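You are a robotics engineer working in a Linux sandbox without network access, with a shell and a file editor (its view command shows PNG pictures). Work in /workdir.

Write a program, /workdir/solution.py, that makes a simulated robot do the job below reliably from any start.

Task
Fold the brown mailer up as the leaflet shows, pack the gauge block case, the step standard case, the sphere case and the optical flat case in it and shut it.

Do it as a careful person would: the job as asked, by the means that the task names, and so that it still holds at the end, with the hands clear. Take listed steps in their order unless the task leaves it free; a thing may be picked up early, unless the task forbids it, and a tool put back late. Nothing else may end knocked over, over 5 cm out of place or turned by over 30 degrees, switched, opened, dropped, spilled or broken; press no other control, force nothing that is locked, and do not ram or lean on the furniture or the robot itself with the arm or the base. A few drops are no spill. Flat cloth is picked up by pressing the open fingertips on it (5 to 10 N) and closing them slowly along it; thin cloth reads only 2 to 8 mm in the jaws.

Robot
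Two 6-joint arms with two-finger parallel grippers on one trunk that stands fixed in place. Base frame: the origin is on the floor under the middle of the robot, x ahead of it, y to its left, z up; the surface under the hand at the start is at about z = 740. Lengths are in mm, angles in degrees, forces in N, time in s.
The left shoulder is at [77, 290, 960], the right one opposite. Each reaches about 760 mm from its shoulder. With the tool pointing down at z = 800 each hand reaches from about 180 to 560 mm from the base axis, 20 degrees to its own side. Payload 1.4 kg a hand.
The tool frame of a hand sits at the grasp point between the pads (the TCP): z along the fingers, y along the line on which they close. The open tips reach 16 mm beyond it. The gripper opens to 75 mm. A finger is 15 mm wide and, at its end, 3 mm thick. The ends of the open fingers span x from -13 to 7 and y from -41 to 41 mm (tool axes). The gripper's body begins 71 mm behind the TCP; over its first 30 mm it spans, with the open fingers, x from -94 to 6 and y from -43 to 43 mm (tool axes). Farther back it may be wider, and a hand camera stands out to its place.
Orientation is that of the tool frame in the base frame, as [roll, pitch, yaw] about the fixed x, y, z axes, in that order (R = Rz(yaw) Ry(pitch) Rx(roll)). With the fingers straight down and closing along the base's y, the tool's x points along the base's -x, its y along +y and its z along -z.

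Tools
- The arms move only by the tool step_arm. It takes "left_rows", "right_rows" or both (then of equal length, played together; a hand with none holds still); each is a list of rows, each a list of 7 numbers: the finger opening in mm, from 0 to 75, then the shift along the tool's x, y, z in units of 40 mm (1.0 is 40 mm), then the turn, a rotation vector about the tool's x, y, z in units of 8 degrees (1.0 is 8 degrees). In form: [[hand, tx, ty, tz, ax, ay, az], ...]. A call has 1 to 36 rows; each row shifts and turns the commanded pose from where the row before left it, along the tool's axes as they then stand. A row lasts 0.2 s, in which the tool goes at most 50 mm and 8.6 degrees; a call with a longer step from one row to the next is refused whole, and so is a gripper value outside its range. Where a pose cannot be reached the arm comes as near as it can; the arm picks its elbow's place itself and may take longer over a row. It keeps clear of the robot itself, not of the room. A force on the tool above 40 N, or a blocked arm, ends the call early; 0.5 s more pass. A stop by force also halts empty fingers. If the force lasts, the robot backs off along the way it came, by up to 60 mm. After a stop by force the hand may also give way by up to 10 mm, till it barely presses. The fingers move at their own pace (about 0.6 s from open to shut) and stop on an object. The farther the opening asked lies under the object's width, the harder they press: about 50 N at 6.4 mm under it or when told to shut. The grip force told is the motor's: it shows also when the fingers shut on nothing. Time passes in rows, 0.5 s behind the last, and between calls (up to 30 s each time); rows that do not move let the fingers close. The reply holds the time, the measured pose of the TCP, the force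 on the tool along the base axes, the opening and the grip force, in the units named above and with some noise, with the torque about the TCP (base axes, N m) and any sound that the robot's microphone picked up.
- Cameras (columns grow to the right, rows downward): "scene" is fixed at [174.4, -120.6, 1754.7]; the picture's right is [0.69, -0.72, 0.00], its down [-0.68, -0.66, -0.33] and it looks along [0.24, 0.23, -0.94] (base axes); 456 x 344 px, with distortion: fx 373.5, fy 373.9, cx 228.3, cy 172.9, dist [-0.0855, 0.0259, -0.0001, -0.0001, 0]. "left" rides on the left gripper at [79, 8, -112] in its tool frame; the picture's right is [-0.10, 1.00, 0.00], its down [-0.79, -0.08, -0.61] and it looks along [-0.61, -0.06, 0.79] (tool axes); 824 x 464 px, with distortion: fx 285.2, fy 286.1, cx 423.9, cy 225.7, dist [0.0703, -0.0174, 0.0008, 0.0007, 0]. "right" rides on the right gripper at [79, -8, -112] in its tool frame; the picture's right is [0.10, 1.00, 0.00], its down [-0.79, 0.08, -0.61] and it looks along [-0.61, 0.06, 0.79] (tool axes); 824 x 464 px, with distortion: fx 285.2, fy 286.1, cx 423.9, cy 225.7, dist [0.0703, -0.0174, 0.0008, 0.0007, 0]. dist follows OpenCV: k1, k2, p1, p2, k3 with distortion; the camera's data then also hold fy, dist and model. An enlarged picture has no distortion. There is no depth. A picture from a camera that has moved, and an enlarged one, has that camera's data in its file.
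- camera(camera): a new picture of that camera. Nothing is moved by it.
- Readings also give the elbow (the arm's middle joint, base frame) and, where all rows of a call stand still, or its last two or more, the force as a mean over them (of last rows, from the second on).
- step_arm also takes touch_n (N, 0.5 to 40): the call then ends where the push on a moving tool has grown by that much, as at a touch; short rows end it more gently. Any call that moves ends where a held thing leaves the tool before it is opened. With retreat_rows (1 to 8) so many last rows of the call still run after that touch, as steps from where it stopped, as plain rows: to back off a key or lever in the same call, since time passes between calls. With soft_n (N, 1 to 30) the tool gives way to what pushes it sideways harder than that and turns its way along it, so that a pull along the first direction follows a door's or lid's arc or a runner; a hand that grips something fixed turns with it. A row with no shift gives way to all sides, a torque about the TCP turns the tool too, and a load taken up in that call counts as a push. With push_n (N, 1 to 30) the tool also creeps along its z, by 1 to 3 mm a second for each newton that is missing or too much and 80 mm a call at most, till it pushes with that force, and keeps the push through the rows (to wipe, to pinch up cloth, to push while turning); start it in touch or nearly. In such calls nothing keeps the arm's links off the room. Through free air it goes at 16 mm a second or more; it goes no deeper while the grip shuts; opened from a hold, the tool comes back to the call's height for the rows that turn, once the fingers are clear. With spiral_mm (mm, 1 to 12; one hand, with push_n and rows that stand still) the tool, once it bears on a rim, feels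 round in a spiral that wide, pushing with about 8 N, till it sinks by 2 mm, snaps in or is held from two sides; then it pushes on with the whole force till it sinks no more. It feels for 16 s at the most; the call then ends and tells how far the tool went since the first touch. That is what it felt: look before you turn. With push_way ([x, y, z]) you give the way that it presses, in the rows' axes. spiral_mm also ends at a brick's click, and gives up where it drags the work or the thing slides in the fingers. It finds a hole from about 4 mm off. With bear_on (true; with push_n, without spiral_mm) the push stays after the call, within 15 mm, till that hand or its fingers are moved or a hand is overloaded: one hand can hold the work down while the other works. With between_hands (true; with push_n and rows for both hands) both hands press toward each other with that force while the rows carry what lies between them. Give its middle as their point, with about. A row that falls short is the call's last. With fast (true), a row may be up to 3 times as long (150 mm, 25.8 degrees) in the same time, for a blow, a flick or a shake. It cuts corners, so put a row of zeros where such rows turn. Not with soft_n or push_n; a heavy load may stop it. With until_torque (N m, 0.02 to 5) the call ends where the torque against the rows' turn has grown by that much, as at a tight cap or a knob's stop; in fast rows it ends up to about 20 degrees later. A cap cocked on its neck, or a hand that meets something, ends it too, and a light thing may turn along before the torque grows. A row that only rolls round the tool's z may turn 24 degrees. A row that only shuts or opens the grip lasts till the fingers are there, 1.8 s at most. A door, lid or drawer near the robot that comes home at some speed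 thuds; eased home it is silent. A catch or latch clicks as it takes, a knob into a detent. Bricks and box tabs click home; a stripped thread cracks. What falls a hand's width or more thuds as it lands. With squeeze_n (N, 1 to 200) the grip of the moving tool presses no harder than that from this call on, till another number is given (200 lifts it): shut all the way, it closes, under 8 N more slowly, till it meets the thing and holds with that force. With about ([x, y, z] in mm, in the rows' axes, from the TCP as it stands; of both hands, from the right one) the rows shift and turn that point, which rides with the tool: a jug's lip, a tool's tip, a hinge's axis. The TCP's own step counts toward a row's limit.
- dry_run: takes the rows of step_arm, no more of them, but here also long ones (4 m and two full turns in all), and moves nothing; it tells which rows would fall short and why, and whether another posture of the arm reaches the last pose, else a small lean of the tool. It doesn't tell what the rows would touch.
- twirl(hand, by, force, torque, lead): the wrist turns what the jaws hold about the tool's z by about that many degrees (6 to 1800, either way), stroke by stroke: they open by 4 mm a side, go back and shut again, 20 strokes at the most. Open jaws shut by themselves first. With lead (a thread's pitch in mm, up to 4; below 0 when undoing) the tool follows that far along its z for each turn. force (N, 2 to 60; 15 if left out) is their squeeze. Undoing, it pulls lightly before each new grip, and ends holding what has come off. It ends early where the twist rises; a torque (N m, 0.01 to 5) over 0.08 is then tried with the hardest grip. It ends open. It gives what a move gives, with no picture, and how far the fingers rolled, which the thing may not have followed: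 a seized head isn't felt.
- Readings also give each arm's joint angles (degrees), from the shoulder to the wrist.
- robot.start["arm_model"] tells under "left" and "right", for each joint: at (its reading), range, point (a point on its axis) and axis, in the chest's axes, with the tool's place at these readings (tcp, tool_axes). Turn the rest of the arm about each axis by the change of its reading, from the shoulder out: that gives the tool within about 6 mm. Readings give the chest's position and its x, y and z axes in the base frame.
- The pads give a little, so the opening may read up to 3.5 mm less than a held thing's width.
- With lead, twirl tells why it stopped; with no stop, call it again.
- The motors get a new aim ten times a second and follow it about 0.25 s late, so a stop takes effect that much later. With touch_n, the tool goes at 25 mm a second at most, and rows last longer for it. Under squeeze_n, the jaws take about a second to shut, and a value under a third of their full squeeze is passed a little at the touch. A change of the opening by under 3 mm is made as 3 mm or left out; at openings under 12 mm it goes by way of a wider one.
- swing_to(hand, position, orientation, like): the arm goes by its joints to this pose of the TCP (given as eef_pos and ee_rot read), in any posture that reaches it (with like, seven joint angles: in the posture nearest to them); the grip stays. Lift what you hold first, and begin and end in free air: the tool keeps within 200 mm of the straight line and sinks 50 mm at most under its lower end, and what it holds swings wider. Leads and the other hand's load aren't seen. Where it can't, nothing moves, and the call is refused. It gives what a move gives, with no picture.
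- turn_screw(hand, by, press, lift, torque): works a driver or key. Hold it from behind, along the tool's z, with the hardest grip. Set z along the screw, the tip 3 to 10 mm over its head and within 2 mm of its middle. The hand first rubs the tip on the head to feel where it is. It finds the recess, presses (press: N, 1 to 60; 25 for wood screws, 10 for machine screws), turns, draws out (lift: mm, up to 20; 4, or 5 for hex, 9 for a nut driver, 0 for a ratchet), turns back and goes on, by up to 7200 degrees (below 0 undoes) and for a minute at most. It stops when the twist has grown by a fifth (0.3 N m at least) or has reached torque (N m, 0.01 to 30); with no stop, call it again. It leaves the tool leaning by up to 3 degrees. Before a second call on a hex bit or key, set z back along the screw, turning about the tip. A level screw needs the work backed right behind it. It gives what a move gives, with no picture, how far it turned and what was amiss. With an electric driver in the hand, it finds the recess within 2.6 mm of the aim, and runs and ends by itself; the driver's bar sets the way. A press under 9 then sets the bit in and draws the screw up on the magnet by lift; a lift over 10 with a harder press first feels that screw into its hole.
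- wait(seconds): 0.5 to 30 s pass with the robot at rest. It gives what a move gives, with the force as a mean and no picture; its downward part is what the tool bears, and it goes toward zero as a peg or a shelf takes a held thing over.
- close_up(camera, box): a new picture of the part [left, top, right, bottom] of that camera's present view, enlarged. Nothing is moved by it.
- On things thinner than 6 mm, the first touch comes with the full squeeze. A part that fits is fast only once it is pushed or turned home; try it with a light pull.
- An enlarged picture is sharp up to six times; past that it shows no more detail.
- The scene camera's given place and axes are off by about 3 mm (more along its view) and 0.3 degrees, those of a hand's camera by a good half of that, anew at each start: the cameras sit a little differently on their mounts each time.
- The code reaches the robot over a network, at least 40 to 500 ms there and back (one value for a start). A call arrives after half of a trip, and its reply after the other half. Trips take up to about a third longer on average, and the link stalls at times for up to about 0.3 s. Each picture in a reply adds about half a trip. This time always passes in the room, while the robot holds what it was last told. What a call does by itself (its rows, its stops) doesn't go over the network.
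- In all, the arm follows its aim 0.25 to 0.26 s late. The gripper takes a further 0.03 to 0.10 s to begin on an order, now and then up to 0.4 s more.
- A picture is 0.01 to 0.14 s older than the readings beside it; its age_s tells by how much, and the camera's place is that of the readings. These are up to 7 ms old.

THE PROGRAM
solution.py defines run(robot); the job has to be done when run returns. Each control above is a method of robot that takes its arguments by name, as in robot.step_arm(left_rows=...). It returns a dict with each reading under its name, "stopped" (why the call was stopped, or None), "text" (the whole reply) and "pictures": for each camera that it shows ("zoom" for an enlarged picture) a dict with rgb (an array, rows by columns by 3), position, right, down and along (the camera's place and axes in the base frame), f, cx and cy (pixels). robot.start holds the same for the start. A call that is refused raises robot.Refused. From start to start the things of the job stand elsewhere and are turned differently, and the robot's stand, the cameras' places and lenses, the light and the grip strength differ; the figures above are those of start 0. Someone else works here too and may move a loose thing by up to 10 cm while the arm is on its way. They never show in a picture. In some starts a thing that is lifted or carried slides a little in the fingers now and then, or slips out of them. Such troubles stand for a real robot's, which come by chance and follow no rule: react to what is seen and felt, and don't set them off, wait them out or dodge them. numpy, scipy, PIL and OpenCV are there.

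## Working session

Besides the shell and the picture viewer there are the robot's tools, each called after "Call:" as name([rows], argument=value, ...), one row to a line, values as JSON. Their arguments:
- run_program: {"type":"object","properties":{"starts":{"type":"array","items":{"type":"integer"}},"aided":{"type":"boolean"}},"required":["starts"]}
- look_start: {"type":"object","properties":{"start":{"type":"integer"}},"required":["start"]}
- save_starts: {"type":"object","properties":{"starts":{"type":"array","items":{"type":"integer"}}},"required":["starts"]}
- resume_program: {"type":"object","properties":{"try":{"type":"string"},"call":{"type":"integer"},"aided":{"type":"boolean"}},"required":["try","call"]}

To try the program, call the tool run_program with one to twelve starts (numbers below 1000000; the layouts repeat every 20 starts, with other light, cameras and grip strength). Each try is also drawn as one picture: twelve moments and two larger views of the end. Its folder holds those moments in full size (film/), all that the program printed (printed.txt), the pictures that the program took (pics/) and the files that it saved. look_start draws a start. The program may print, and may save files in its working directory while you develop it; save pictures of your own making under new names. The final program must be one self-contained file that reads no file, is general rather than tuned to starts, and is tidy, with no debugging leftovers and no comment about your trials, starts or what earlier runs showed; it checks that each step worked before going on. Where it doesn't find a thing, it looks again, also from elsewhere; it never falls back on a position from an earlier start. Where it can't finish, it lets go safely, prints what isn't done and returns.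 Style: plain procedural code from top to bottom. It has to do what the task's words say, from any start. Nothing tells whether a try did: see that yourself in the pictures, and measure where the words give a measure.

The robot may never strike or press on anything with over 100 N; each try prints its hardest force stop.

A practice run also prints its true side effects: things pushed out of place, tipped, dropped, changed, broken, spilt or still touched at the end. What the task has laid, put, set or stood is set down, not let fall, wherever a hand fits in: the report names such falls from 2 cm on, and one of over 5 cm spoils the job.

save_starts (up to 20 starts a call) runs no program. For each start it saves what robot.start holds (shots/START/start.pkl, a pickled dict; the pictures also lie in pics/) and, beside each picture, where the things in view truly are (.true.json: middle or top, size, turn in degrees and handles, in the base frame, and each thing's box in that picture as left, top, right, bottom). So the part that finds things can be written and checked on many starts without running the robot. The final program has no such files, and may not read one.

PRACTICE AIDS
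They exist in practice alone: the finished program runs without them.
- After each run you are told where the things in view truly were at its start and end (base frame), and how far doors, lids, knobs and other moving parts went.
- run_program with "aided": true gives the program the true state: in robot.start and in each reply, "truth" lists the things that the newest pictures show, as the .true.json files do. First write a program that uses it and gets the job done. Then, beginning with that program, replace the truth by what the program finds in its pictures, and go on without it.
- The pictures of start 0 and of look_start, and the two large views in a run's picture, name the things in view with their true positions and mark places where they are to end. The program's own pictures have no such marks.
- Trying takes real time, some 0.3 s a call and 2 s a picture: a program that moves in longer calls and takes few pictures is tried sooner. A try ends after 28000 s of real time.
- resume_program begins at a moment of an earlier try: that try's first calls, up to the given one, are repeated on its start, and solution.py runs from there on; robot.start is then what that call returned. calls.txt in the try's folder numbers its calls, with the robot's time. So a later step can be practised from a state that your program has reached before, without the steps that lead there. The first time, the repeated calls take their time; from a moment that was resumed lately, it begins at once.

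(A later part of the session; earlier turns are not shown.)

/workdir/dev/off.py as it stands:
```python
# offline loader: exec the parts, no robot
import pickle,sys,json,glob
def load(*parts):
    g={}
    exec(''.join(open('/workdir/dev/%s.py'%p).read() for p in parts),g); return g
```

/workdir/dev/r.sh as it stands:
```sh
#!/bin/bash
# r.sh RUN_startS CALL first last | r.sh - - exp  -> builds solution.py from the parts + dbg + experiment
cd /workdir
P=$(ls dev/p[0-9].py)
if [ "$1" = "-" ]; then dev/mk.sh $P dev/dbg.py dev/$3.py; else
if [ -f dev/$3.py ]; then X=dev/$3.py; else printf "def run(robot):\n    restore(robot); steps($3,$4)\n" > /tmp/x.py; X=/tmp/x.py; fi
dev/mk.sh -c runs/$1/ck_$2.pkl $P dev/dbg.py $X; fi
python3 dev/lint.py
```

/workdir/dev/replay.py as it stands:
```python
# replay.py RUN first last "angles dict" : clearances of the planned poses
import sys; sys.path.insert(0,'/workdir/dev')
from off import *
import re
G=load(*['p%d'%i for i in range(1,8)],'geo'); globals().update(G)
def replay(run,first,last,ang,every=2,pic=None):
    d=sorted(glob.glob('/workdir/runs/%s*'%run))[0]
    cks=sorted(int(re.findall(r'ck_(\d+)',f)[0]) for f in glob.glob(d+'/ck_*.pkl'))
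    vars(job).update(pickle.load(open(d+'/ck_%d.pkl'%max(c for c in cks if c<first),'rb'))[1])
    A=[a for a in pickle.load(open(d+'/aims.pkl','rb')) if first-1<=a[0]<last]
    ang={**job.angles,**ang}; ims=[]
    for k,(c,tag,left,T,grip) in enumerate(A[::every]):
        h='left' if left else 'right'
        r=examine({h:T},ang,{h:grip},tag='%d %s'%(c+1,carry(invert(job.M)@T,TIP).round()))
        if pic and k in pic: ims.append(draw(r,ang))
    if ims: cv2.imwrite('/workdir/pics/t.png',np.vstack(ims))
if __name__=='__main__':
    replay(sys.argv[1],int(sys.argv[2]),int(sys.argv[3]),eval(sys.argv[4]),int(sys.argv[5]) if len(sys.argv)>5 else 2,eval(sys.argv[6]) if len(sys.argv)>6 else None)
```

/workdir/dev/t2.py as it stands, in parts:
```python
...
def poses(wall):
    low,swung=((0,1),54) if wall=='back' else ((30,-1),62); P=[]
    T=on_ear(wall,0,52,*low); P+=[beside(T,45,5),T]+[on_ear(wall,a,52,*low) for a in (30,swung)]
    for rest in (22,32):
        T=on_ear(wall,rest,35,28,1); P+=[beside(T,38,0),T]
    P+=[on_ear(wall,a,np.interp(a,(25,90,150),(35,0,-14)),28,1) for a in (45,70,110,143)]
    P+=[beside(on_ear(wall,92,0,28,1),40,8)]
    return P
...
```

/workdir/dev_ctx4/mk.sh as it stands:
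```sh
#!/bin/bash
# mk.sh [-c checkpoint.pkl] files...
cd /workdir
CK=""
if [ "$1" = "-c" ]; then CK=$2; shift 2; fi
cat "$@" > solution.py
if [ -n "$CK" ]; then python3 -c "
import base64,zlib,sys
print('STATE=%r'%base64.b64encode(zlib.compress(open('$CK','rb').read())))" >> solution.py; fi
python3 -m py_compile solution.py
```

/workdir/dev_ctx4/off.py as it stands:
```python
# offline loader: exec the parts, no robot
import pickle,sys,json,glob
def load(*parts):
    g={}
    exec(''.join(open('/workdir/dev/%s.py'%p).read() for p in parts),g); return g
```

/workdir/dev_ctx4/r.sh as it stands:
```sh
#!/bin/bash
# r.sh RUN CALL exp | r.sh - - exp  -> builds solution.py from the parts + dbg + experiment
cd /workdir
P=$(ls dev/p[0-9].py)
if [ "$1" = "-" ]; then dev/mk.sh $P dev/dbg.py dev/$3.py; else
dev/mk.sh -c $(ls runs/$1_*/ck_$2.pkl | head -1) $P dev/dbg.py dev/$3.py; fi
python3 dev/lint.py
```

```bash
cd /workdir
for s in 7 18 3; do echo "--- $s"; sed -n '/===== 4/,$p' runs/066_start$s/log.txt | grep -E "pry|GLANCE|grip_ear|start_wall|FIT" | grep -v "start_wall r" | cut -c1-150 | sed -n '3,22p'; done
```

```text
--- 7
#276 FIT (407.0,-40.5,3.2) true(405,-43,3) dis 0.002 back=70~0 Lbaear=-0~0[1] 0.2s
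#284 FIT (413.9,-41.5,4.6) true(412,-44,5) dis 0.001 back=70~0 Lbaear=0~0[1] 0.2s
#292 FIT (420.0,-42.3,6.1) true(418,-45,6) dis 0.001 back=70~0 Lbaear=0~0[1] 0.2s
#296 pry l(-83,103,52) e(-1,-2,0) F(-1,0,-0) o74.5 
#297 GLANCE (1.0,-1.9,-0.1) True
#298 pry l(-82,101,17) e(-0,-2,1) F(-1,-1,1) o74.5 
#300 pry l(-78,141,-1) e(-1,1,-1) F(0,-0,-6) o74.5 
#301 pry l(-78,116,39) e(-1,3,-1) F(1,-5,-4) o74.9 Lfrear=52
#303 start_wall l(-75,151,61) e(2,1,1) F(-1,1,0) o74.5 Lfrear=27
#304 grip_ear l(-75,152,57) e(0,0,0) F(-1,0,-1) o35.3 
#305 grip_ear l(-75,152,57) e(0,0,0) F(1,0,-0) o35.3 
#306 grip_ear grip l 0.0 
#315 FIT (420.6,-42.2,6.1) true(418,-45,6) dis 0.001 front=-0~0 Lfrear=28~1 back=71~0 Lbaear=0~0[1] 0.6s
#319 grip_ear l(-74,153,59) e(0,0,0) F(-1,-0,-1) o36.0 
#320 grip_ear l(-74,153,59) e(0,0,0) F(-0,-0,-1) o36.0 
#321 grip_ear grip l 0.0 
#330 FIT (420.8,-42.2,6.1) true(418,-45,6) dis 0.002 front=-0~0 Lfrear=28~1 back=71~0 Lbaear=0~0[1] 0.6s
#334 grip_ear l(-75,153,58) e(0,0,0) F(-2,-1,-0) o36.0 
#335 grip_ear l(-75,154,58) e(0,0,0) F(1,0,-0) o36.0 
#336 grip_ear grip l 0.0 
--- 18
#298 FIT (388.2,-36.7,-2.1) true(392,-44,-3) dis 0.004 back=70~0 Lbaear=-1~0[1] 0.3s
#306 FIT (399.2,-40.1,0.6) true(403,-48,0) dis 0.002 back=70~0 Lbaear=-0~0[1] 0.3s
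#314 FIT (412.9,-42.8,4.4) true(417,-51,4) dis 0.002 back=70~0 Lbaear=-1~0[1] 0.2s
#322 FIT (422.1,-43.5,8.8) true(426,-51,8) dis 0.002 back=70~0 Lbaear=-0~0[1] 0.5s
#328 pry l(-81,105,50) e(1,0,-2) F(-1,-0,-0) o74.9 
#329 GLANCE (1.2,-1.9,-0.1) True
#330 pry l(-82,103,15) e(-0,-0,-1) F(-0,-1,-1) o74.9 
#332 pry l(-77,139,-1) e(0,-1,-1) F(0,-1,-5) o74.9 
#333 pry l(-76,111,38) e(1,-2,-2) F(1,-3,-1) o74.9 Lfrear=58
#335 start_wall l(-80,148,61) e(-3,-2,1) F(0,-2,-1) o74.9 Lfrear=36
#336 grip_ear l(-75,154,57) e(0,0,0) F(-0,-0,-2) o36.0 
#337 grip_ear l(-75,153,52) e(0,0,0) F(-0,-1,0) o36.0 
#338 grip_ear grip l 0.0 
#347 FIT (422.5,-43.2,8.9) true(426,-51,8) dis 0.001 front=1~0 Lfrear=35~1 back=70~0 Lbaear=0~0[1] 0.4s
#351 grip_ear l(-74,152,56) e(0,0,0) F(-1,-0,-1) o36.0 
#352 grip_ear l(-74,152,56) e(0,0,0) F(-0,-0,-1) o36.0 
#353 grip_ear grip l 0.0 
#362 FIT (422.9,-43.2,8.9) true(426,-51,8) dis 0.002 front=0~0 Lfrear=36~1 back=70~0 Lbaear=0~0[1] 0.5s
#366 grip_ear l(-75,153,62) e(0,0,0) F(0,-0,-2) o36.0 
#367 grip_ear l(-75,153,62) e(0,0,0) F(-0,-0,-0) o36.0 
--- 3
#322 FIT (404.3,-38.9,2.4) true(398,-37,3) dis 0.002 back=72~0 Lbaear=0~0[2] 0.2s
#330 FIT (404.5,-38.8,2.4) true(398,-37,2) dis 0.002 back=72~0 Lbaear=0~0[2] 0.2s
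#338 FIT (409.5,-39.9,3.4) true(403,-38,4) dis 0.002 back=72~0 Lbaear=1~0[2] 0.2s
#346 FIT (409.5,-40.1,3.5) true(403,-38,4) dis 0.002 back=71~0 Lbaear=1~0[2] 0.3s
#350 pry l(-82,107,51) e(-0,2,-1) F(-0,-1,-0) o75.0 
#351 GLANCE (0.8,-0.9,-0.0) True
#352 pry l(-83,104,17) e(-1,1,1) F(0,-0,-1) o75.0 
#356 pry l(-78,140,-1) e(-1,-0,-1) F(0,-1,-6) o75.0 
#357 pry l(-78,118,37) e(-1,5,-3) F(2,-5,-2) o75.0 Lfrear=47
#359 start_wall l(-75,152,60) e(2,2,-0) F(-2,1,-0) o75.0 Lfrear=24
#360 grip_ear l(-74,154,63) e(0,0,0) F(1,-1,-1) o36.1 
#361 grip_ear l(-74,154,63) e(0,0,0) F(1,-1,-1) o36.1 
#362 grip_ear grip l 0.0 
#371 FIT (409.8,-40.4,3.4) true(404,-39,3) dis 0.001 front=0~0 Lfrear=24~1[24] back=71~0 Lbaear=0~1[2] 0.5s
#379 FIT (409.4,-40.5,3.3) true(404,-39,3) dis 0.002 front=1~0 Lfrear=24~1 back=72~0 Lbaear=1~0[2] 0.3s
#387 FIT (410.2,-40.8,3.4) true(404,-39,4) dis 0.002 front=1~0 Lfrear=24~1 back=72~0 Lbaear=1~0[2] 0.2s
#396 FIT (411.4,-40.8,3.8) true(405,-39,4) dis 0.002 front=1~0 Lfrear=24~1 back=72~0 Lbaear=1~0[2] 0.3s
#404 FIT (414.3,-41.1,4.4) true(408,-39,5) dis 0.002 front=0~0 Lfrear=24~1 back=72~0 Lbaear=1~0[2] 0.3s
#412 FIT (414.2,-41.0,4.5) true(408,-39,5) dis 0.001 front=0~0 Lfrear=24~1 back=72~0 Lbaear=1~0[2] 0.3s
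#421 FIT (414.1,-40.9,4.5) true(408,-39,5) dis 0.001 front=0~0 Lfrear=25~1 back=71~0 Lbaear=1~0[2] 0.3s
```

```bash
cd /workdir; grep -h NOTE runs/066_start*/log.txt | cut -d' ' -f3- | cut -c1-260 | sort | uniq -c | sort -rn | head -8; grep -c NOTE runs/066_start*/log.txt; sed -n '/^#297/,/^#315/p' runs/066_start7/log.txt | cut -c1-130 | tail -15; python3 dev/replay.py 066_start7 304 305 "{}" 2 | cut -c1-120; grep -E "^#3(0[5-9]|1[0-9]|2[0-2]) (drag|FIT|hold)" runs/066_start3/log.txt | cut -c1-120;  grep -E "drag" runs/066_start3/log.txt | cut -c1-120 | tail -12
```

```text
     12 left hand out of reach, approached as far as the arm can : row 1 (row 1: the arm would meet the robot's body; short by 11.0 mm and 2.0 degrees)
      3 left hand out of reach, approached as far as the arm can : row 10 (row 10: the arm would meet the robot's body; short by 16.0 mm and 4.0 degrees)
      3 left hand out of reach, approached as far as the arm can : row 1 (row 1: the arm would meet the robot's body; short by 17.0 mm and 0.0 degrees)
      3 left hand out of reach, approached as far as the arm can : row 1 (row 1: the arm would meet the robot's body; short by 15.0 mm and 0.0 degrees)
      3 left hand out of reach, approached as far as the arm can : row 1 (row 1: the arm would meet the robot's body; short by 12.0 mm and 0.0 degrees)
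      2 left hand out of reach, approached as far as the arm can : row 9 (row 9: the arm would meet the robot's body; short by 16.0 mm and 4.0 degrees)
      2 left hand out of reach, approached as far as the arm can : row 10 (row 10: the arm would meet the robot's body; short by 13.0 mm and 4.0 degrees)
      2 left hand out of reach, approached as far as the arm can : row 1 (row 1: the arm would meet the robot's body; short by 8.0 mm and 0.0 degrees)
runs/066_start0/log.txt:0
runs/066_start14/log.txt:1
runs/066_start18/log.txt:18
runs/066_start3/log.txt:14
runs/066_start7/log.txt:18
runs/066_start9/log.txt:2
#301 pry l(-78,116,39) e(-1,3,-1) F(1,-5,-4) o74.9 Lfrear=52
#303 start_wall l(-75,151,61) e(2,1,1) F(-1,1,0) o74.5 Lfrear=27
NOTE 304 left hand out of reach, approached as far as the arm can : row 9 (row 9: the arm would meet the robot's body; short by 12
#304 grip_ear l(-75,152,57) e(0,0,0) F(-1,0,-1) o35.3 
NOTE 305 left hand out of reach, approached as far as the arm can : row 1 (row 1: the arm would meet the robot's body; short by 11
#305 grip_ear l(-75,152,57) e(0,0,0) F(1,0,-0) o35.3 
#306 grip_ear grip l 0.0 
#307 lift r(-77,-67,103) e(1,1,0) F(-0,-1,0) o0.0 
#308 start_wall r(-41,-205,128) e(1,-1,-0) F(2,-2,-0) o0.0 
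#309 let_go_ear l(-74,154,57) e(1,2,-1) F(1,-0,-1) o0.0 
#310 let_go_ear grip l 30.1 
NOTE 311 left hand out of reach, approached as far as the arm can : row 1 (row 1: the arm would meet the robot's body; short by 12
#311 let_go_ear l(-74,162,57) e(0,0,0) F(-0,1,0) o30.1 
#312 survey l(-7,222,205) e(-0,5,-0) F(2,-1,1) o0.0 r(-57,-210,204) e(1,1,-1) F(-1,0,0) o0.0 
#315 FIT (420.6,-42.2,6.1) true(418,-45,6) dis 0.001 front=-0~0 Lfrear=28~1 back=71~0 Lbaear=0~0[1] 0.6s
304 [-74. 119.  72.] l q[32, 23, 114, 31, 79, 37] room 57 off 9/3 tab 82 x 215 {} |
304 [-72. 136.  83.] l q[29, 12, 128, 16, 77, 32] room 47 off 9/3 tab 91 x 195 {} |
304 [-69. 152.  95.] l q[25, 2, 141, 3, 74, 26] room 34 off 9/2 tab 98 x 178 {} |
304 [-71. 156.  82.] l q[24, 2, 151, -14, 72, 29] room 24 off 10/2 tab 82 x 166 {} |
304 [-75. 148.  45.] l q[26, 13, 158, -36, 76, 42] room 17 off 11/2 tab 42 x 157 {} |
305 [-75. 147.  50.] l q[26, 11, 157, -33, 76, 40] room 18 off 11/2 tab 47 x 158 {} |
305 [-76. 142.  34.] l q[28, 17, 159, -42, 78, 45] room 16 off 11/2 tab 31 x 155 {} |
305 [-78. 137.  18.] l q[29, 24, 160, -51, 80, 49] room 15 off 12/2 tab 14 x 151 {} |
305 [-78. 121.  18.] l q[32, 25, 157, -49, 82, 51] room 18 off 12/2 tab 14 x 153 {} |
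305 [-78. 105.  18.] l q[35, 25, 155, -48, 84, 53] room 20 off 12/2 tab 14 x 155 {'left front ear': 11} |
305 [-78.  99.  22.] l q[36, 25, 154, -46, 85, 54] room 21 off 12/2 tab 18 x 155 {} |
#305 FIT (375.1,-30.0,-6.0) true(368,-29,-6) dis 0.001 back=72~0 Lbaear=1~0[2] 0.4s
#306 hold l(1,179,14) e(1,1,0) F(-1,1,0) o70.4 
#307 hold l(-1,180,2) e(-1,2,-1) F(-0,-0,-3) o70.4 
#308 hold l(-1,180,2) e(-1,2,-1) F(0,0,-9) o70.4 
#309 drag l(6,169,2) e(-6,7,-1) F(0,-2,-10) o70.4 M(391,-36,2,1)
#313 FIT (399.5,-38.2,1.0) true(393,-36,1) dis 0.002 back=72~0 Lbaear=1~0[2] 0.3s
#314 hold l(0,181,16) e(0,1,2) F(-0,0,-0) o69.9 
#316 hold l(0,180,2) e(0,-0,-1) F(0,-0,-2) o69.9 
#317 hold l(1,182,2) e(1,2,-1) F(-1,-0,-12) o69.9 
#318 drag l(3,175,2) e(-4,2,-1) F(1,1,-11) o69.7 M(398,-37,2,3)
#322 FIT (404.3,-38.9,2.4) true(398,-37,3) dis 0.002 back=72~0 Lbaear=0~0[2] 0.2s
#547 drag l(1,178,2) e(-0,2,-1) F(-0,1,-10) o70.2 
#571 drag l(-0,177,2) e(-0,-1,-1) F(1,-1,-11) o69.7 
#579 drag l(1,178,2) e(0,1,-1) F(2,1,-11) o70.2 
#587 drag l(-1,178,2) e(-1,1,-1) F(2,-1,-10) o69.9 
#595 drag l(1,179,2) e(1,2,-1) F(1,1,-10) o70.2 
#603 drag l(0,178,2) e(-0,1,-1) F(1,0,-11) o69.7 
#611 drag l(1,179,2) e(1,2,-1) F(0,1,-13) o69.9 
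#634 drag l(-1,177,2) e(0,-1,-1) F(1,1,-8) o70.2 
#642 drag l(0,177,2) e(0,0,-1) F(1,1,-9) o69.9 
#652 drag l(-1,178,2) e(-1,1,-1) F(1,2,-9) o69.7 
#661 drag l(1,178,2) e(1,1,-1) F(-1,1,-9) o70.2 M(411,-40,2,5)
#669 drag l(1,179,2) e(1,1,-1) F(-0,0,-11) o70.4 M(413,-40,2,6)
```

```bash
cd /workdir; for s in 0 9 14; do echo "--- $s"; sed -n '/===== 6/,$p' runs/066_start$s/log.txt | cut -c1-150 | tail -n +4; done
```

```text
--- 0
#370 hold l(-14,31,5) e(-0,-2,2) F(-1,-3,-20) o0.0 
#371 pry r(-5,-180,52) e(1,-1,-0) F(0,-0,-1) o75.0 
#372 GLANCE (0.5,1.2,-0.2) True
#373 pry r(-4,-178,18) e(1,-1,0) F(2,-0,-2) o75.0 
#376 pry r(-9,-214,2) e(-1,-0,2) F(0,0,-6) o74.8 
#377 pry r(-12,-180,53) e(-4,-30,-5) F(0,6,-5) o75.0 Rinn=29 Rtop=29
#379 crease_side r(-15,-214,9) e(-3,1,-3) F(1,-1,-1) o75.0 M(405,-5,1,-1) Rinn=12 Rtop=12
#380 crease_side r(-25,-160,69) e(-3,-1,-3) F(2,1,0) o44.0 Rinn=19 Rout=28 Rtop=20
#381 crease_side r(-24,-134,36) e(-2,-7,-5) F(1,2,-2) o44.0 Rout=17
#382 crease_side r(-23,-132,38) e(-1,-5,-3) F(-1,4,-1) o2.6 Rinn=2 Rout=39 Rtop=16
#383 crease_side r(-23,-101,57) e(-1,-3,1) F(2,2,-2) o2.6 Rout=77 Rtop=12
#385 crease_side r(-21,-143,21) e(1,0,-0) F(-1,-0,-2) o3.1 Rout=18 Rtop=80
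#386 crease_side r(-21,-145,7) e(1,1,3) F(-0,0,-6) o2.2 Rout=3 Rtop=105
#388 crease_side r(-21,-135,113) e(-3,-0,-2) F(-0,0,1) o25.3 Rinn=10 Rtop=61
#389 roll_side r(-20,-90,76) e(-2,0,-2) F(-0,1,-0) o55.2 Rinn=13 Rout=50 Rtop=83
#390 roll_side r(-20,-115,39) e(-2,1,-1) F(1,2,-2) o50.4 Rout=58 Rtop=87
#391 roll_side r(-20,-99,44) e(-2,1,-2) F(1,1,1) o42.5 Rout=79 Rtop=75
#392 roll_side r(-20,-90,45) e(-2,-0,-1) F(3,4,-4) o35.4 Rbaear=96 Rfrear=97 Rinn=11 Rout=91 Rtop=68
#393 roll_side r(-18,-90,40) e(-0,0,3) F(2,4,-6) o30.8 Rbaear=102 Rfrear=104 Rinn=23 Rtop=78
STOPPED 394 stopped in row 3 (right hand): the held thing left the tool; the commanded pose is now the measured one
#394 roll_side r(-13,-79,47) e(0,0,0) F(-0,0,-1) o27.5 Rbaear=95 Rfrear=94 Rinn=48
STOPPED 395 stopped in row 2 (right hand): the held thing left the tool; the commanded pose is now the measured one
#395 roll_side r(-9,-75,48) e(0,0,0) F(-0,-0,1) o24.2 M(409,1,2,-1) Rbaear=92 Rfrear=91 Rinn=53 Rout=89 Rtop=80
#396 lock_side r(-1,-67,45) e(17,17,30) F(4,2,-13) o11.7 M(421,13,1,-1) Rbaear=89 Rfrear=89 Rinn=85 Rtop=83
#397 lock_side r(-1,-67,44) e(17,17,29) F(3,1,-6) o11.7 
#398 lock_side r(-0,-67,45) e(18,17,30) F(3,1,-17) o11.7 
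#399 lock_side r(0,-69,45) e(18,16,30) F(2,2,-15) o12.1 
#400 lock_side r(-0,-69,33) e(18,16,18) F(2,1,-22) o14.7 
#401 lock_side r(2,-67,34) e(20,17,19) F(0,-2,-5) o14.5 Rinn=86
#402 lock_side r(2,-68,34) e(20,17,19) F(-1,0,-7) o13.6 Rinn=88 Rtop=80
#403 lock_side r(2,-68,34) e(20,17,19) F(0,1,-2) o12.3 Rinn=96 Rtop=76
#404 lock_side r(2,-68,34) e(20,17,19) F(1,1,-7) o11.7 Rinn=98 Rtop=74
#405 lock_side r(2,-68,34) e(20,17,19) F(1,-0,-7) o12.1 
#406 lock_side r(-0,-72,28) e(18,13,13) F(1,-1,-23) o12.3 
#407 lock_side r(2,-68,31) e(20,17,16) F(1,-2,-5) o12.1 Rinn=100
#408 lock_side r(2,-68,31) e(20,16,16) F(1,0,-6) o10.8 Rinn=104 Rtop=71
#409 lock_side r(1,-68,31) e(19,17,16) F(-1,-0,0) o10.1 Rinn=106
#410 lock_side r(1,-70,31) e(19,15,16) F(-0,-0,-4) o9.9 
#411 lock_side r(1,-70,31) e(19,15,16) F(-0,-1,-5) o10.1 
#412 lock_side r(-1,-74,27) e(17,11,12) F(1,-1,-26) o10.1 
#413 lock_side r(1,-70,30) e(19,15,15) F(1,-0,-5) o9.9 Rinn=107 Rtop=70
#414 lock_side grip r 29.9 M(419,7,1,-1)
#415 lift r(-23,-90,109) e(-5,-5,-6) F(0,0,1) o29.9 M(416,0,1,0)
#416 lift l(-8,32,101) e(-1,2,-5) F(0,-0,1) o0.0 
--- 9
#465 hold l(-15,32,3) e(-1,-1,-0) F(2,-4,-21) o0.0 
#466 pry r(-7,-179,53) e(-2,0,0) F(-0,1,0) o74.5 
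#467 GLANCE (-0.8,0.0,-0.2) True
#468 pry r(-5,-177,18) e(0,0,1) F(1,-0,-1) o74.5 
#469 pry r(-10,-214,-1) e(-2,0,-1) F(0,-0,-3) o74.5 
#470 pry r(-11,-172,56) e(-3,-22,-2) F(1,5,-6) o74.9 Rinn=26 Rtop=41
#472 crease_side r(-14,-214,11) e(-2,1,-1) F(1,1,-0) o74.5 Rinn=10 Rtop=19
#473 crease_side r(-22,-159,72) e(0,-0,-1) F(-2,1,2) o43.7 Rinn=18 Rout=24 Rtop=32
#474 crease_side r(-19,-137,36) e(3,-10,-5) F(0,2,-2) o43.7 Rinn=16 Rout=13 Rtop=29
#475 crease_side r(-20,-136,36) e(2,-9,-4) F(1,3,-1) o17.5 Rinn=12 Rout=28 Rtop=27
#476 crease_side r(-17,-135,116) e(1,-0,1) F(-0,1,-0) o24.7 Rinn=11 Rtop=20
--- 14
#524 hold l(-17,30,2) e(-3,-3,-1) F(-0,-3,-18) o0.0 
#525 pry r(-4,-182,53) e(2,-2,0) F(-1,-0,0) o74.6 
#526 GLANCE (0.4,2.0,-0.2) True
#527 pry r(-4,-178,18) e(2,-0,1) F(1,-1,-0) o74.6 
#531 pry r(-10,-212,1) e(-2,2,1) F(-0,-1,-4) o74.4 
#532 pry r(-25,-153,46) e(-17,-3,-12) F(1,-0,-1) o74.6 Rtop=3
#534 crease_side r(-14,-214,12) e(-2,1,0) F(1,0,-0) o74.6 
#535 crease_side r(-21,-155,77) e(1,4,5) F(1,0,0) o43.7 
#536 crease_side r(-24,-127,41) e(-2,-0,0) F(-0,1,-0) o43.7 
#537 crease_side r(-24,-122,44) e(-2,5,3) F(-1,1,-1) o0.0 
#538 crease_side r(-19,-134,116) e(-1,1,1) F(2,1,0) o25.0 
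```

```bash
cd /workdir; grep -h NOTE runs/066_start{9,14}/log.txt | cut -c1-160; sed -n '/^#203/,/^#232/p' runs/066_start14/log.txt | grep -v view_table| cut -c1-150; for s in 0 9 14; do grep -E "grip_ear l|swing_wall l.*o2|nudge_back.*back=" runs/066_start$s/log.txt | grep -E "M\(|back=|front=" | cut -c1-130; done; grep -h CALIB runs/066_start*/log.txt | cut -d' ' -f2-13 | cut -d']' -f1 | awk '{m=0; for(i=1;i<=NF;i++){gsub(/\[/,"",$i); if($i+0>m)m=$i+0}; printf "%d:%.1f ",NF,m}'; grep -h "FIT" runs/066_start{0,9,14}/log.txt | grep Rfrear | cut -c1-200
```

```text
NOTE 358 left hand out of reach, approached as far as the arm can : row 1 (row 1: the arm would meet the robot's body; short by 7.0 mm and 1.0 degrees)
NOTE 455 right hand out of reach, approached as far as the arm can : row 9 (row 9: the arm would meet the robot's body; short by 24.0 mm and 0.0 degrees)
NOTE 416 left hand out of reach, approached as far as the arm can : row 2 (row 2: the arm would meet the robot's body; short by 20.0 mm and 4.0 degrees)
#231 swing_wall l(44,84,-4) e(-6,4,-4) F(-1,-2,-9) o2.2 back=138 M(342,-20,1,0) Lbaear=-10
#233 swing_wall l(42,83,-6) e(-8,3,-6) F(1,-0,-6) o2.2 back=91 M(343,-22,2,0) Lbaear=-0
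#294 swing_wall l(-40,74,5) e(10,-6,5) F(3,-2,-8) o2.2 back=74 M(433,-49,1,7) front=137 Lfrear=-9 Rfrear=-2
#296 swing_wall l(-41,77,3) e(9,-3,3) F(-2,3,-6) o2.2 M(432,-47,2,7) front=90 Lfrear=0
#357 nudge_back r(-3,-52,185) e(12,-2,2) F(-2,-0,-0) o74.6 back=92 lid=6 tuck=-2
#358 nudge_back r(30,-171,199) e(0,-1,-1) F(-3,1,-0) o74.4 back=82 lid=1
#280 swing_wall l(52,82,-2) e(2,2,-2) F(-2,-0,-10) o2.3 back=138 M(351,-31,2,4 t1) Lbaear=-9
#383 swing_wall l(-38,75,5) e(12,-5,5) F(2,-3,-9) o2.3 M(432,-54,1,10) front=137 Lfrear=-9 Rfrear=-2
#452 nudge_back r(-5,-50,186) e(10,-0,3) F(-2,-0,0) o74.9 back=92 lid=7
#453 nudge_back r(30,-170,200) e(0,-0,0) F(-1,-0,-1) o74.9 back=82 lid=1
#315 grip_ear l(48,96,11) e(3,2,-0) F(-3,-1,0) o36.0 M(352,-56,1,0) Lbaear=26
#338 swing_wall l(44,83,-6) e(-6,3,-6) F(-3,-2,-9) o2.2 back=138 M(342,-37,2,1 t1) Lbaear=-11
#441 swing_wall l(-41,78,3) e(9,-2,3) F(2,-1,-8) o2.2 M(445,-55,1,10) front=137 Lfrear=-8 Rfrear=-2
#512 nudge_back r(-4,-50,187) e(11,0,4) F(-1,-1,-0) o74.9 back=92 lid=6
#513 nudge_back r(30,-169,197) e(0,1,-3) F(-0,-1,-0) o74.9 back=81 lid=1
11:1.1 10:1.4 10:1.4 11:1.2 11:1.3 8:1.0 10:1.3 11:1.5 11:1.4 10:2.0 10:1.4 11:1.2 12:1.6 7:22.7 10:1.6 11:1.4 9:1.1 9:1.4 10:1.0 11:1.2 12:1.3 6:0.7 10:1.1 11:1.8 #366 FIT (400.4,-4.9,-1.5) true(404,-5,-1) dis 0.000 front=83~0 back=82~0 Rfrear=79~17[92] Rbaear=92~1[90] Lfrear=70~4[86] Lbaear=82~1[81] 0.6s
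#462 FIT (395.8,-5.7,1.1) true(394,-11,1) dis 0.000 front=82~0 back=83~0 Rfrear=117~11[88] Rbaear=89~2[87] Lfrear=75~4[88] Lbaear=91~2[88] 1.0s
#521 FIT (394.3,-3.6,0.4) true(401,-10,0) dis 0.000 front=81~0 back=82~0 Rfrear=63~9[91] Rbaear=94~2[91] Lfrear=73~4[88] Lbaear=85~1[83] 0.5s
```

```bash
cd /workdir; grep -B4 -A12 "STOPPED 206" runs/066_start14/log.txt | grep -v view_table | cut -c1-150; grep CALIB runs/066_start9/log.txt | cut -c1-200;  grep -E "^#31[0-6]" runs/066_start14/log.txt | cut -c1-130; grep -E "FIT" runs/066_start14/log.txt | cut -c1-130 | sed -n '8,20p'
```

```text
#201 CASE step s pick_case [389.9 328.3 740. ] -34 tilt 0 q 0.76 ([396.0, 322.0, 749.0], 146.0, 0)
#202 pick_case l(42,340,35) e(-0,-0,3) F(-2,-1,1) o67.7 
#204 pick_case l(42,341,6) e(-1,1,-1) F(-1,0,-0) o67.7 
#205 pick_case grip l 49.2 
STOPPED 206 stopped in row 2 (left hand): the held thing left the tool; the commanded pose is now the measured one
#206 put_case l(43,342,44) e(0,0,0) F(-1,0,1) o25.4 st(408,319,9,135)
#207 put_case grip l 74.6 
#208 lift l(44,342,155) e(1,-0,1) F(1,0,1) o74.6 
#218 pick_case l(53,336,97) e(-1,-1,-0) F(1,0,0) o74.6 
#219 CASE step s pick_case [402.3 324.6 740. ] -44 tilt 0 q 0.75 ([408.0, 319.0, 749.0], 135.0, 0)
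#220 pick_case l(54,335,30) e(-0,-1,-2) F(2,1,-1) o67.7 
#222 pick_case l(56,336,8) e(1,0,1) F(0,-0,-1) o67.7 
#223 pick_case grip l 49.2 
#224 put_case l(56,336,44) e(1,1,1) F(0,0,1) o49.2 st(409,320,44,136)
CALIB [0.1 0.4 0.8 0.5 1.2 0.7 0.5 0.6 0.7 0.9 0.4 1.3] e [-0.1  0.1 -0.2 -1.4  0.4 -0.4  0.5 -1.1  1.3 -0.1 -0.3  0.3 -0.3 -3.2 -4.   0.2  1.2  0.3] seat [1.8 0.5]
CALIB [0.1 0.7 0.3 0.3 0.5 0.1] e [ -0.2  -0.7   0.2   1.5  -0.8  -3.3  -2.1  -0.7   2.5  -0.1  -0.4  -0.6 -10.6  -6.2   2.3  -0.2   0.8  -0.1] seat [ 1.  -0.4]
CALIB [1.1 0.8 0.6 0.6 1.1 0.8 0.9 0.8 0.5 1. ] e [-0.1 -0.4  0.1 -1.4  0.3 -0.4 -0.  -1.   1.9 -0.1 -0.1  0.3  0.6 -3.2 -2.2  0.2  1.2  0.2] seat [1.7 0.4]
CALIB [0.9 0.2 0.9 0.9 1.  0.6 0.6 0.5 0.5 0.2 1.8] e [ -0.2  -0.5   0.1   1.5  -0.9  -3.3  -1.7  -0.4   0.7   0.1  -0.2  -0.7 -10.8  -7.2   1.2  -0.3   1.   -0. ] seat [ 1.4 -0.8]
#310 swing_wall l(-49,215,93) e(0,-0,-0) F(-1,-0,0) o0.0 r(-42,-203,130) e(0,1,2) F(0,-1,-0) o0.0 
#311 grip_ear l(46,139,17) e(1,-0,-1) F(3,1,-1) o36.0 
#315 grip_ear l(48,96,11) e(3,2,-0) F(-3,-1,0) o36.0 M(352,-56,1,0) Lbaear=26
#316 grip_ear grip l 0.0 
#309 FIT (348.4,-17.7,0.8) true(358,-25,1) dis 0.002 back=25~0 Lbaear=27~1[28] 0.7s
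#322 FIT (342.7,-49.6,-0.3) true(352,-57,0) dis 0.001 back=25~0 Lbaear=27~1[27] 0.6s
#330 FIT (342.4,-31.6,0.5) true(351,-39,1) dis 0.002 back=24~0 Lbaear=27~1[27] 0.3s
#346 FIT (337.5,-32.3,0.3) true(346,-39,0) dis 0.001 back=80~0 Lbaear=-0~1[-0] 0.6s
#356 FIT (382.6,-37.6,-1.7) true(391,-45,-2) dis 0.002 back=72~0 Lbaear=-1~0[-0] 0.4s
#365 FIT (389.8,-38.5,-2.1) true(398,-46,-2) dis 0.002 back=71~0 Lbaear=-1~0[-0] 0.4s
#373 FIT (393.0,-39.6,-1.5) true(401,-47,-1) dis 0.002 back=72~0 Lbaear=-1~0[-0] 0.3s
#382 FIT (407.4,-43.1,2.6) true(416,-50,3) dis 0.002 back=71~0 Lbaear=-1~0[-0] 0.3s
#390 FIT (417.0,-43.8,5.0) true(425,-51,5) dis 0.001 back=71~0 Lbaear=-1~0[-0] 0.3s
#398 FIT (425.9,-43.1,7.5) true(434,-50,7) dis 0.001 back=71~0 Lbaear=-0~0[-0] 0.3s
#425 FIT (425.5,-40.3,4.9) true(434,-48,5) dis 0.001 front=17~0 Lfrear=22~1[22] back=72~0 Lbaear=-1~0[-0] 0.4s
#433 FIT (425.4,-42.2,7.7) true(434,-49,8) dis 0.002 front=17~0 Lfrear=23~1 back=71~0 Lbaear=-1~0[-0] 0.3s
#449 FIT (434.8,-42.0,10.3) true(442,-50,10) dis 0.001 front=83~0 Lfrear=2~0[1] back=72~0 Lbaear=0~1[-0] 0.6s
```

```bash
cd /workdir; ls; ls dev; wc -l dev/p*.py dev/dbg.py; cat dev/r.sh
```

```text
__pycache__
dev
dev_ctx4
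pics
runs
shots
solution.py
start0
all.py
calib1.py
calib2.py
calib3.py
calib_fit.pkl
card.py
colors.py
data.py
dbg.py
e1.py
e10.py
e11.py
e12.py
e13.py
e14.py
e15.py
e16.py
e17.py
e18.py
e19.py
e2.py
e20.py
e21.py
e22.py
e23.py
e23_ok.py
e24.py
e25.py
e26.py
e27.py
e28.py
e29.py
e3.py
e30.py
e4.py
e5.py
e6.py
e7.py
e7b.py
e8.py
e9.py
geo.py
gripview.py
kin.py
layouts.py
lib0.py
lint.py
mk.sh
mosaic.py
off.py
p1.py
p2.py
p3.py
p4.py
p5.py
p6.py
p7.py
r.sh
replay.py
sweep.py
t1.py
t2.py
t3.py
t4.py
t_cases.py
tile.py
  292 dev/p1.py
  401 dev/p2.py
   83 dev/p3.py
  348 dev/p4.py
  282 dev/p5.py
  131 dev/p6.py
   22 dev/p7.py
  101 dev/dbg.py
 1660 total
#!/bin/bash
# r.sh RUN_startS CALL first last | r.sh - - exp  -> builds solution.py from the parts + dbg + experiment
cd /workdir
P=$(ls dev/p[0-9].py)
if [ "$1" = "-" ]; then dev/mk.sh $P dev/dbg.py dev/$3.py; else
if [ -f dev/$3.py ]; then X=dev/$3.py; else printf "def run(robot):\n    restore(robot); steps($3,$4)\n" > /tmp/x.py; X=/tmp/x.py; fi
dev/mk.sh -c runs/$1/ck_$2.pkl $P dev/dbg.py $X; fi
python3 dev/lint.py
```

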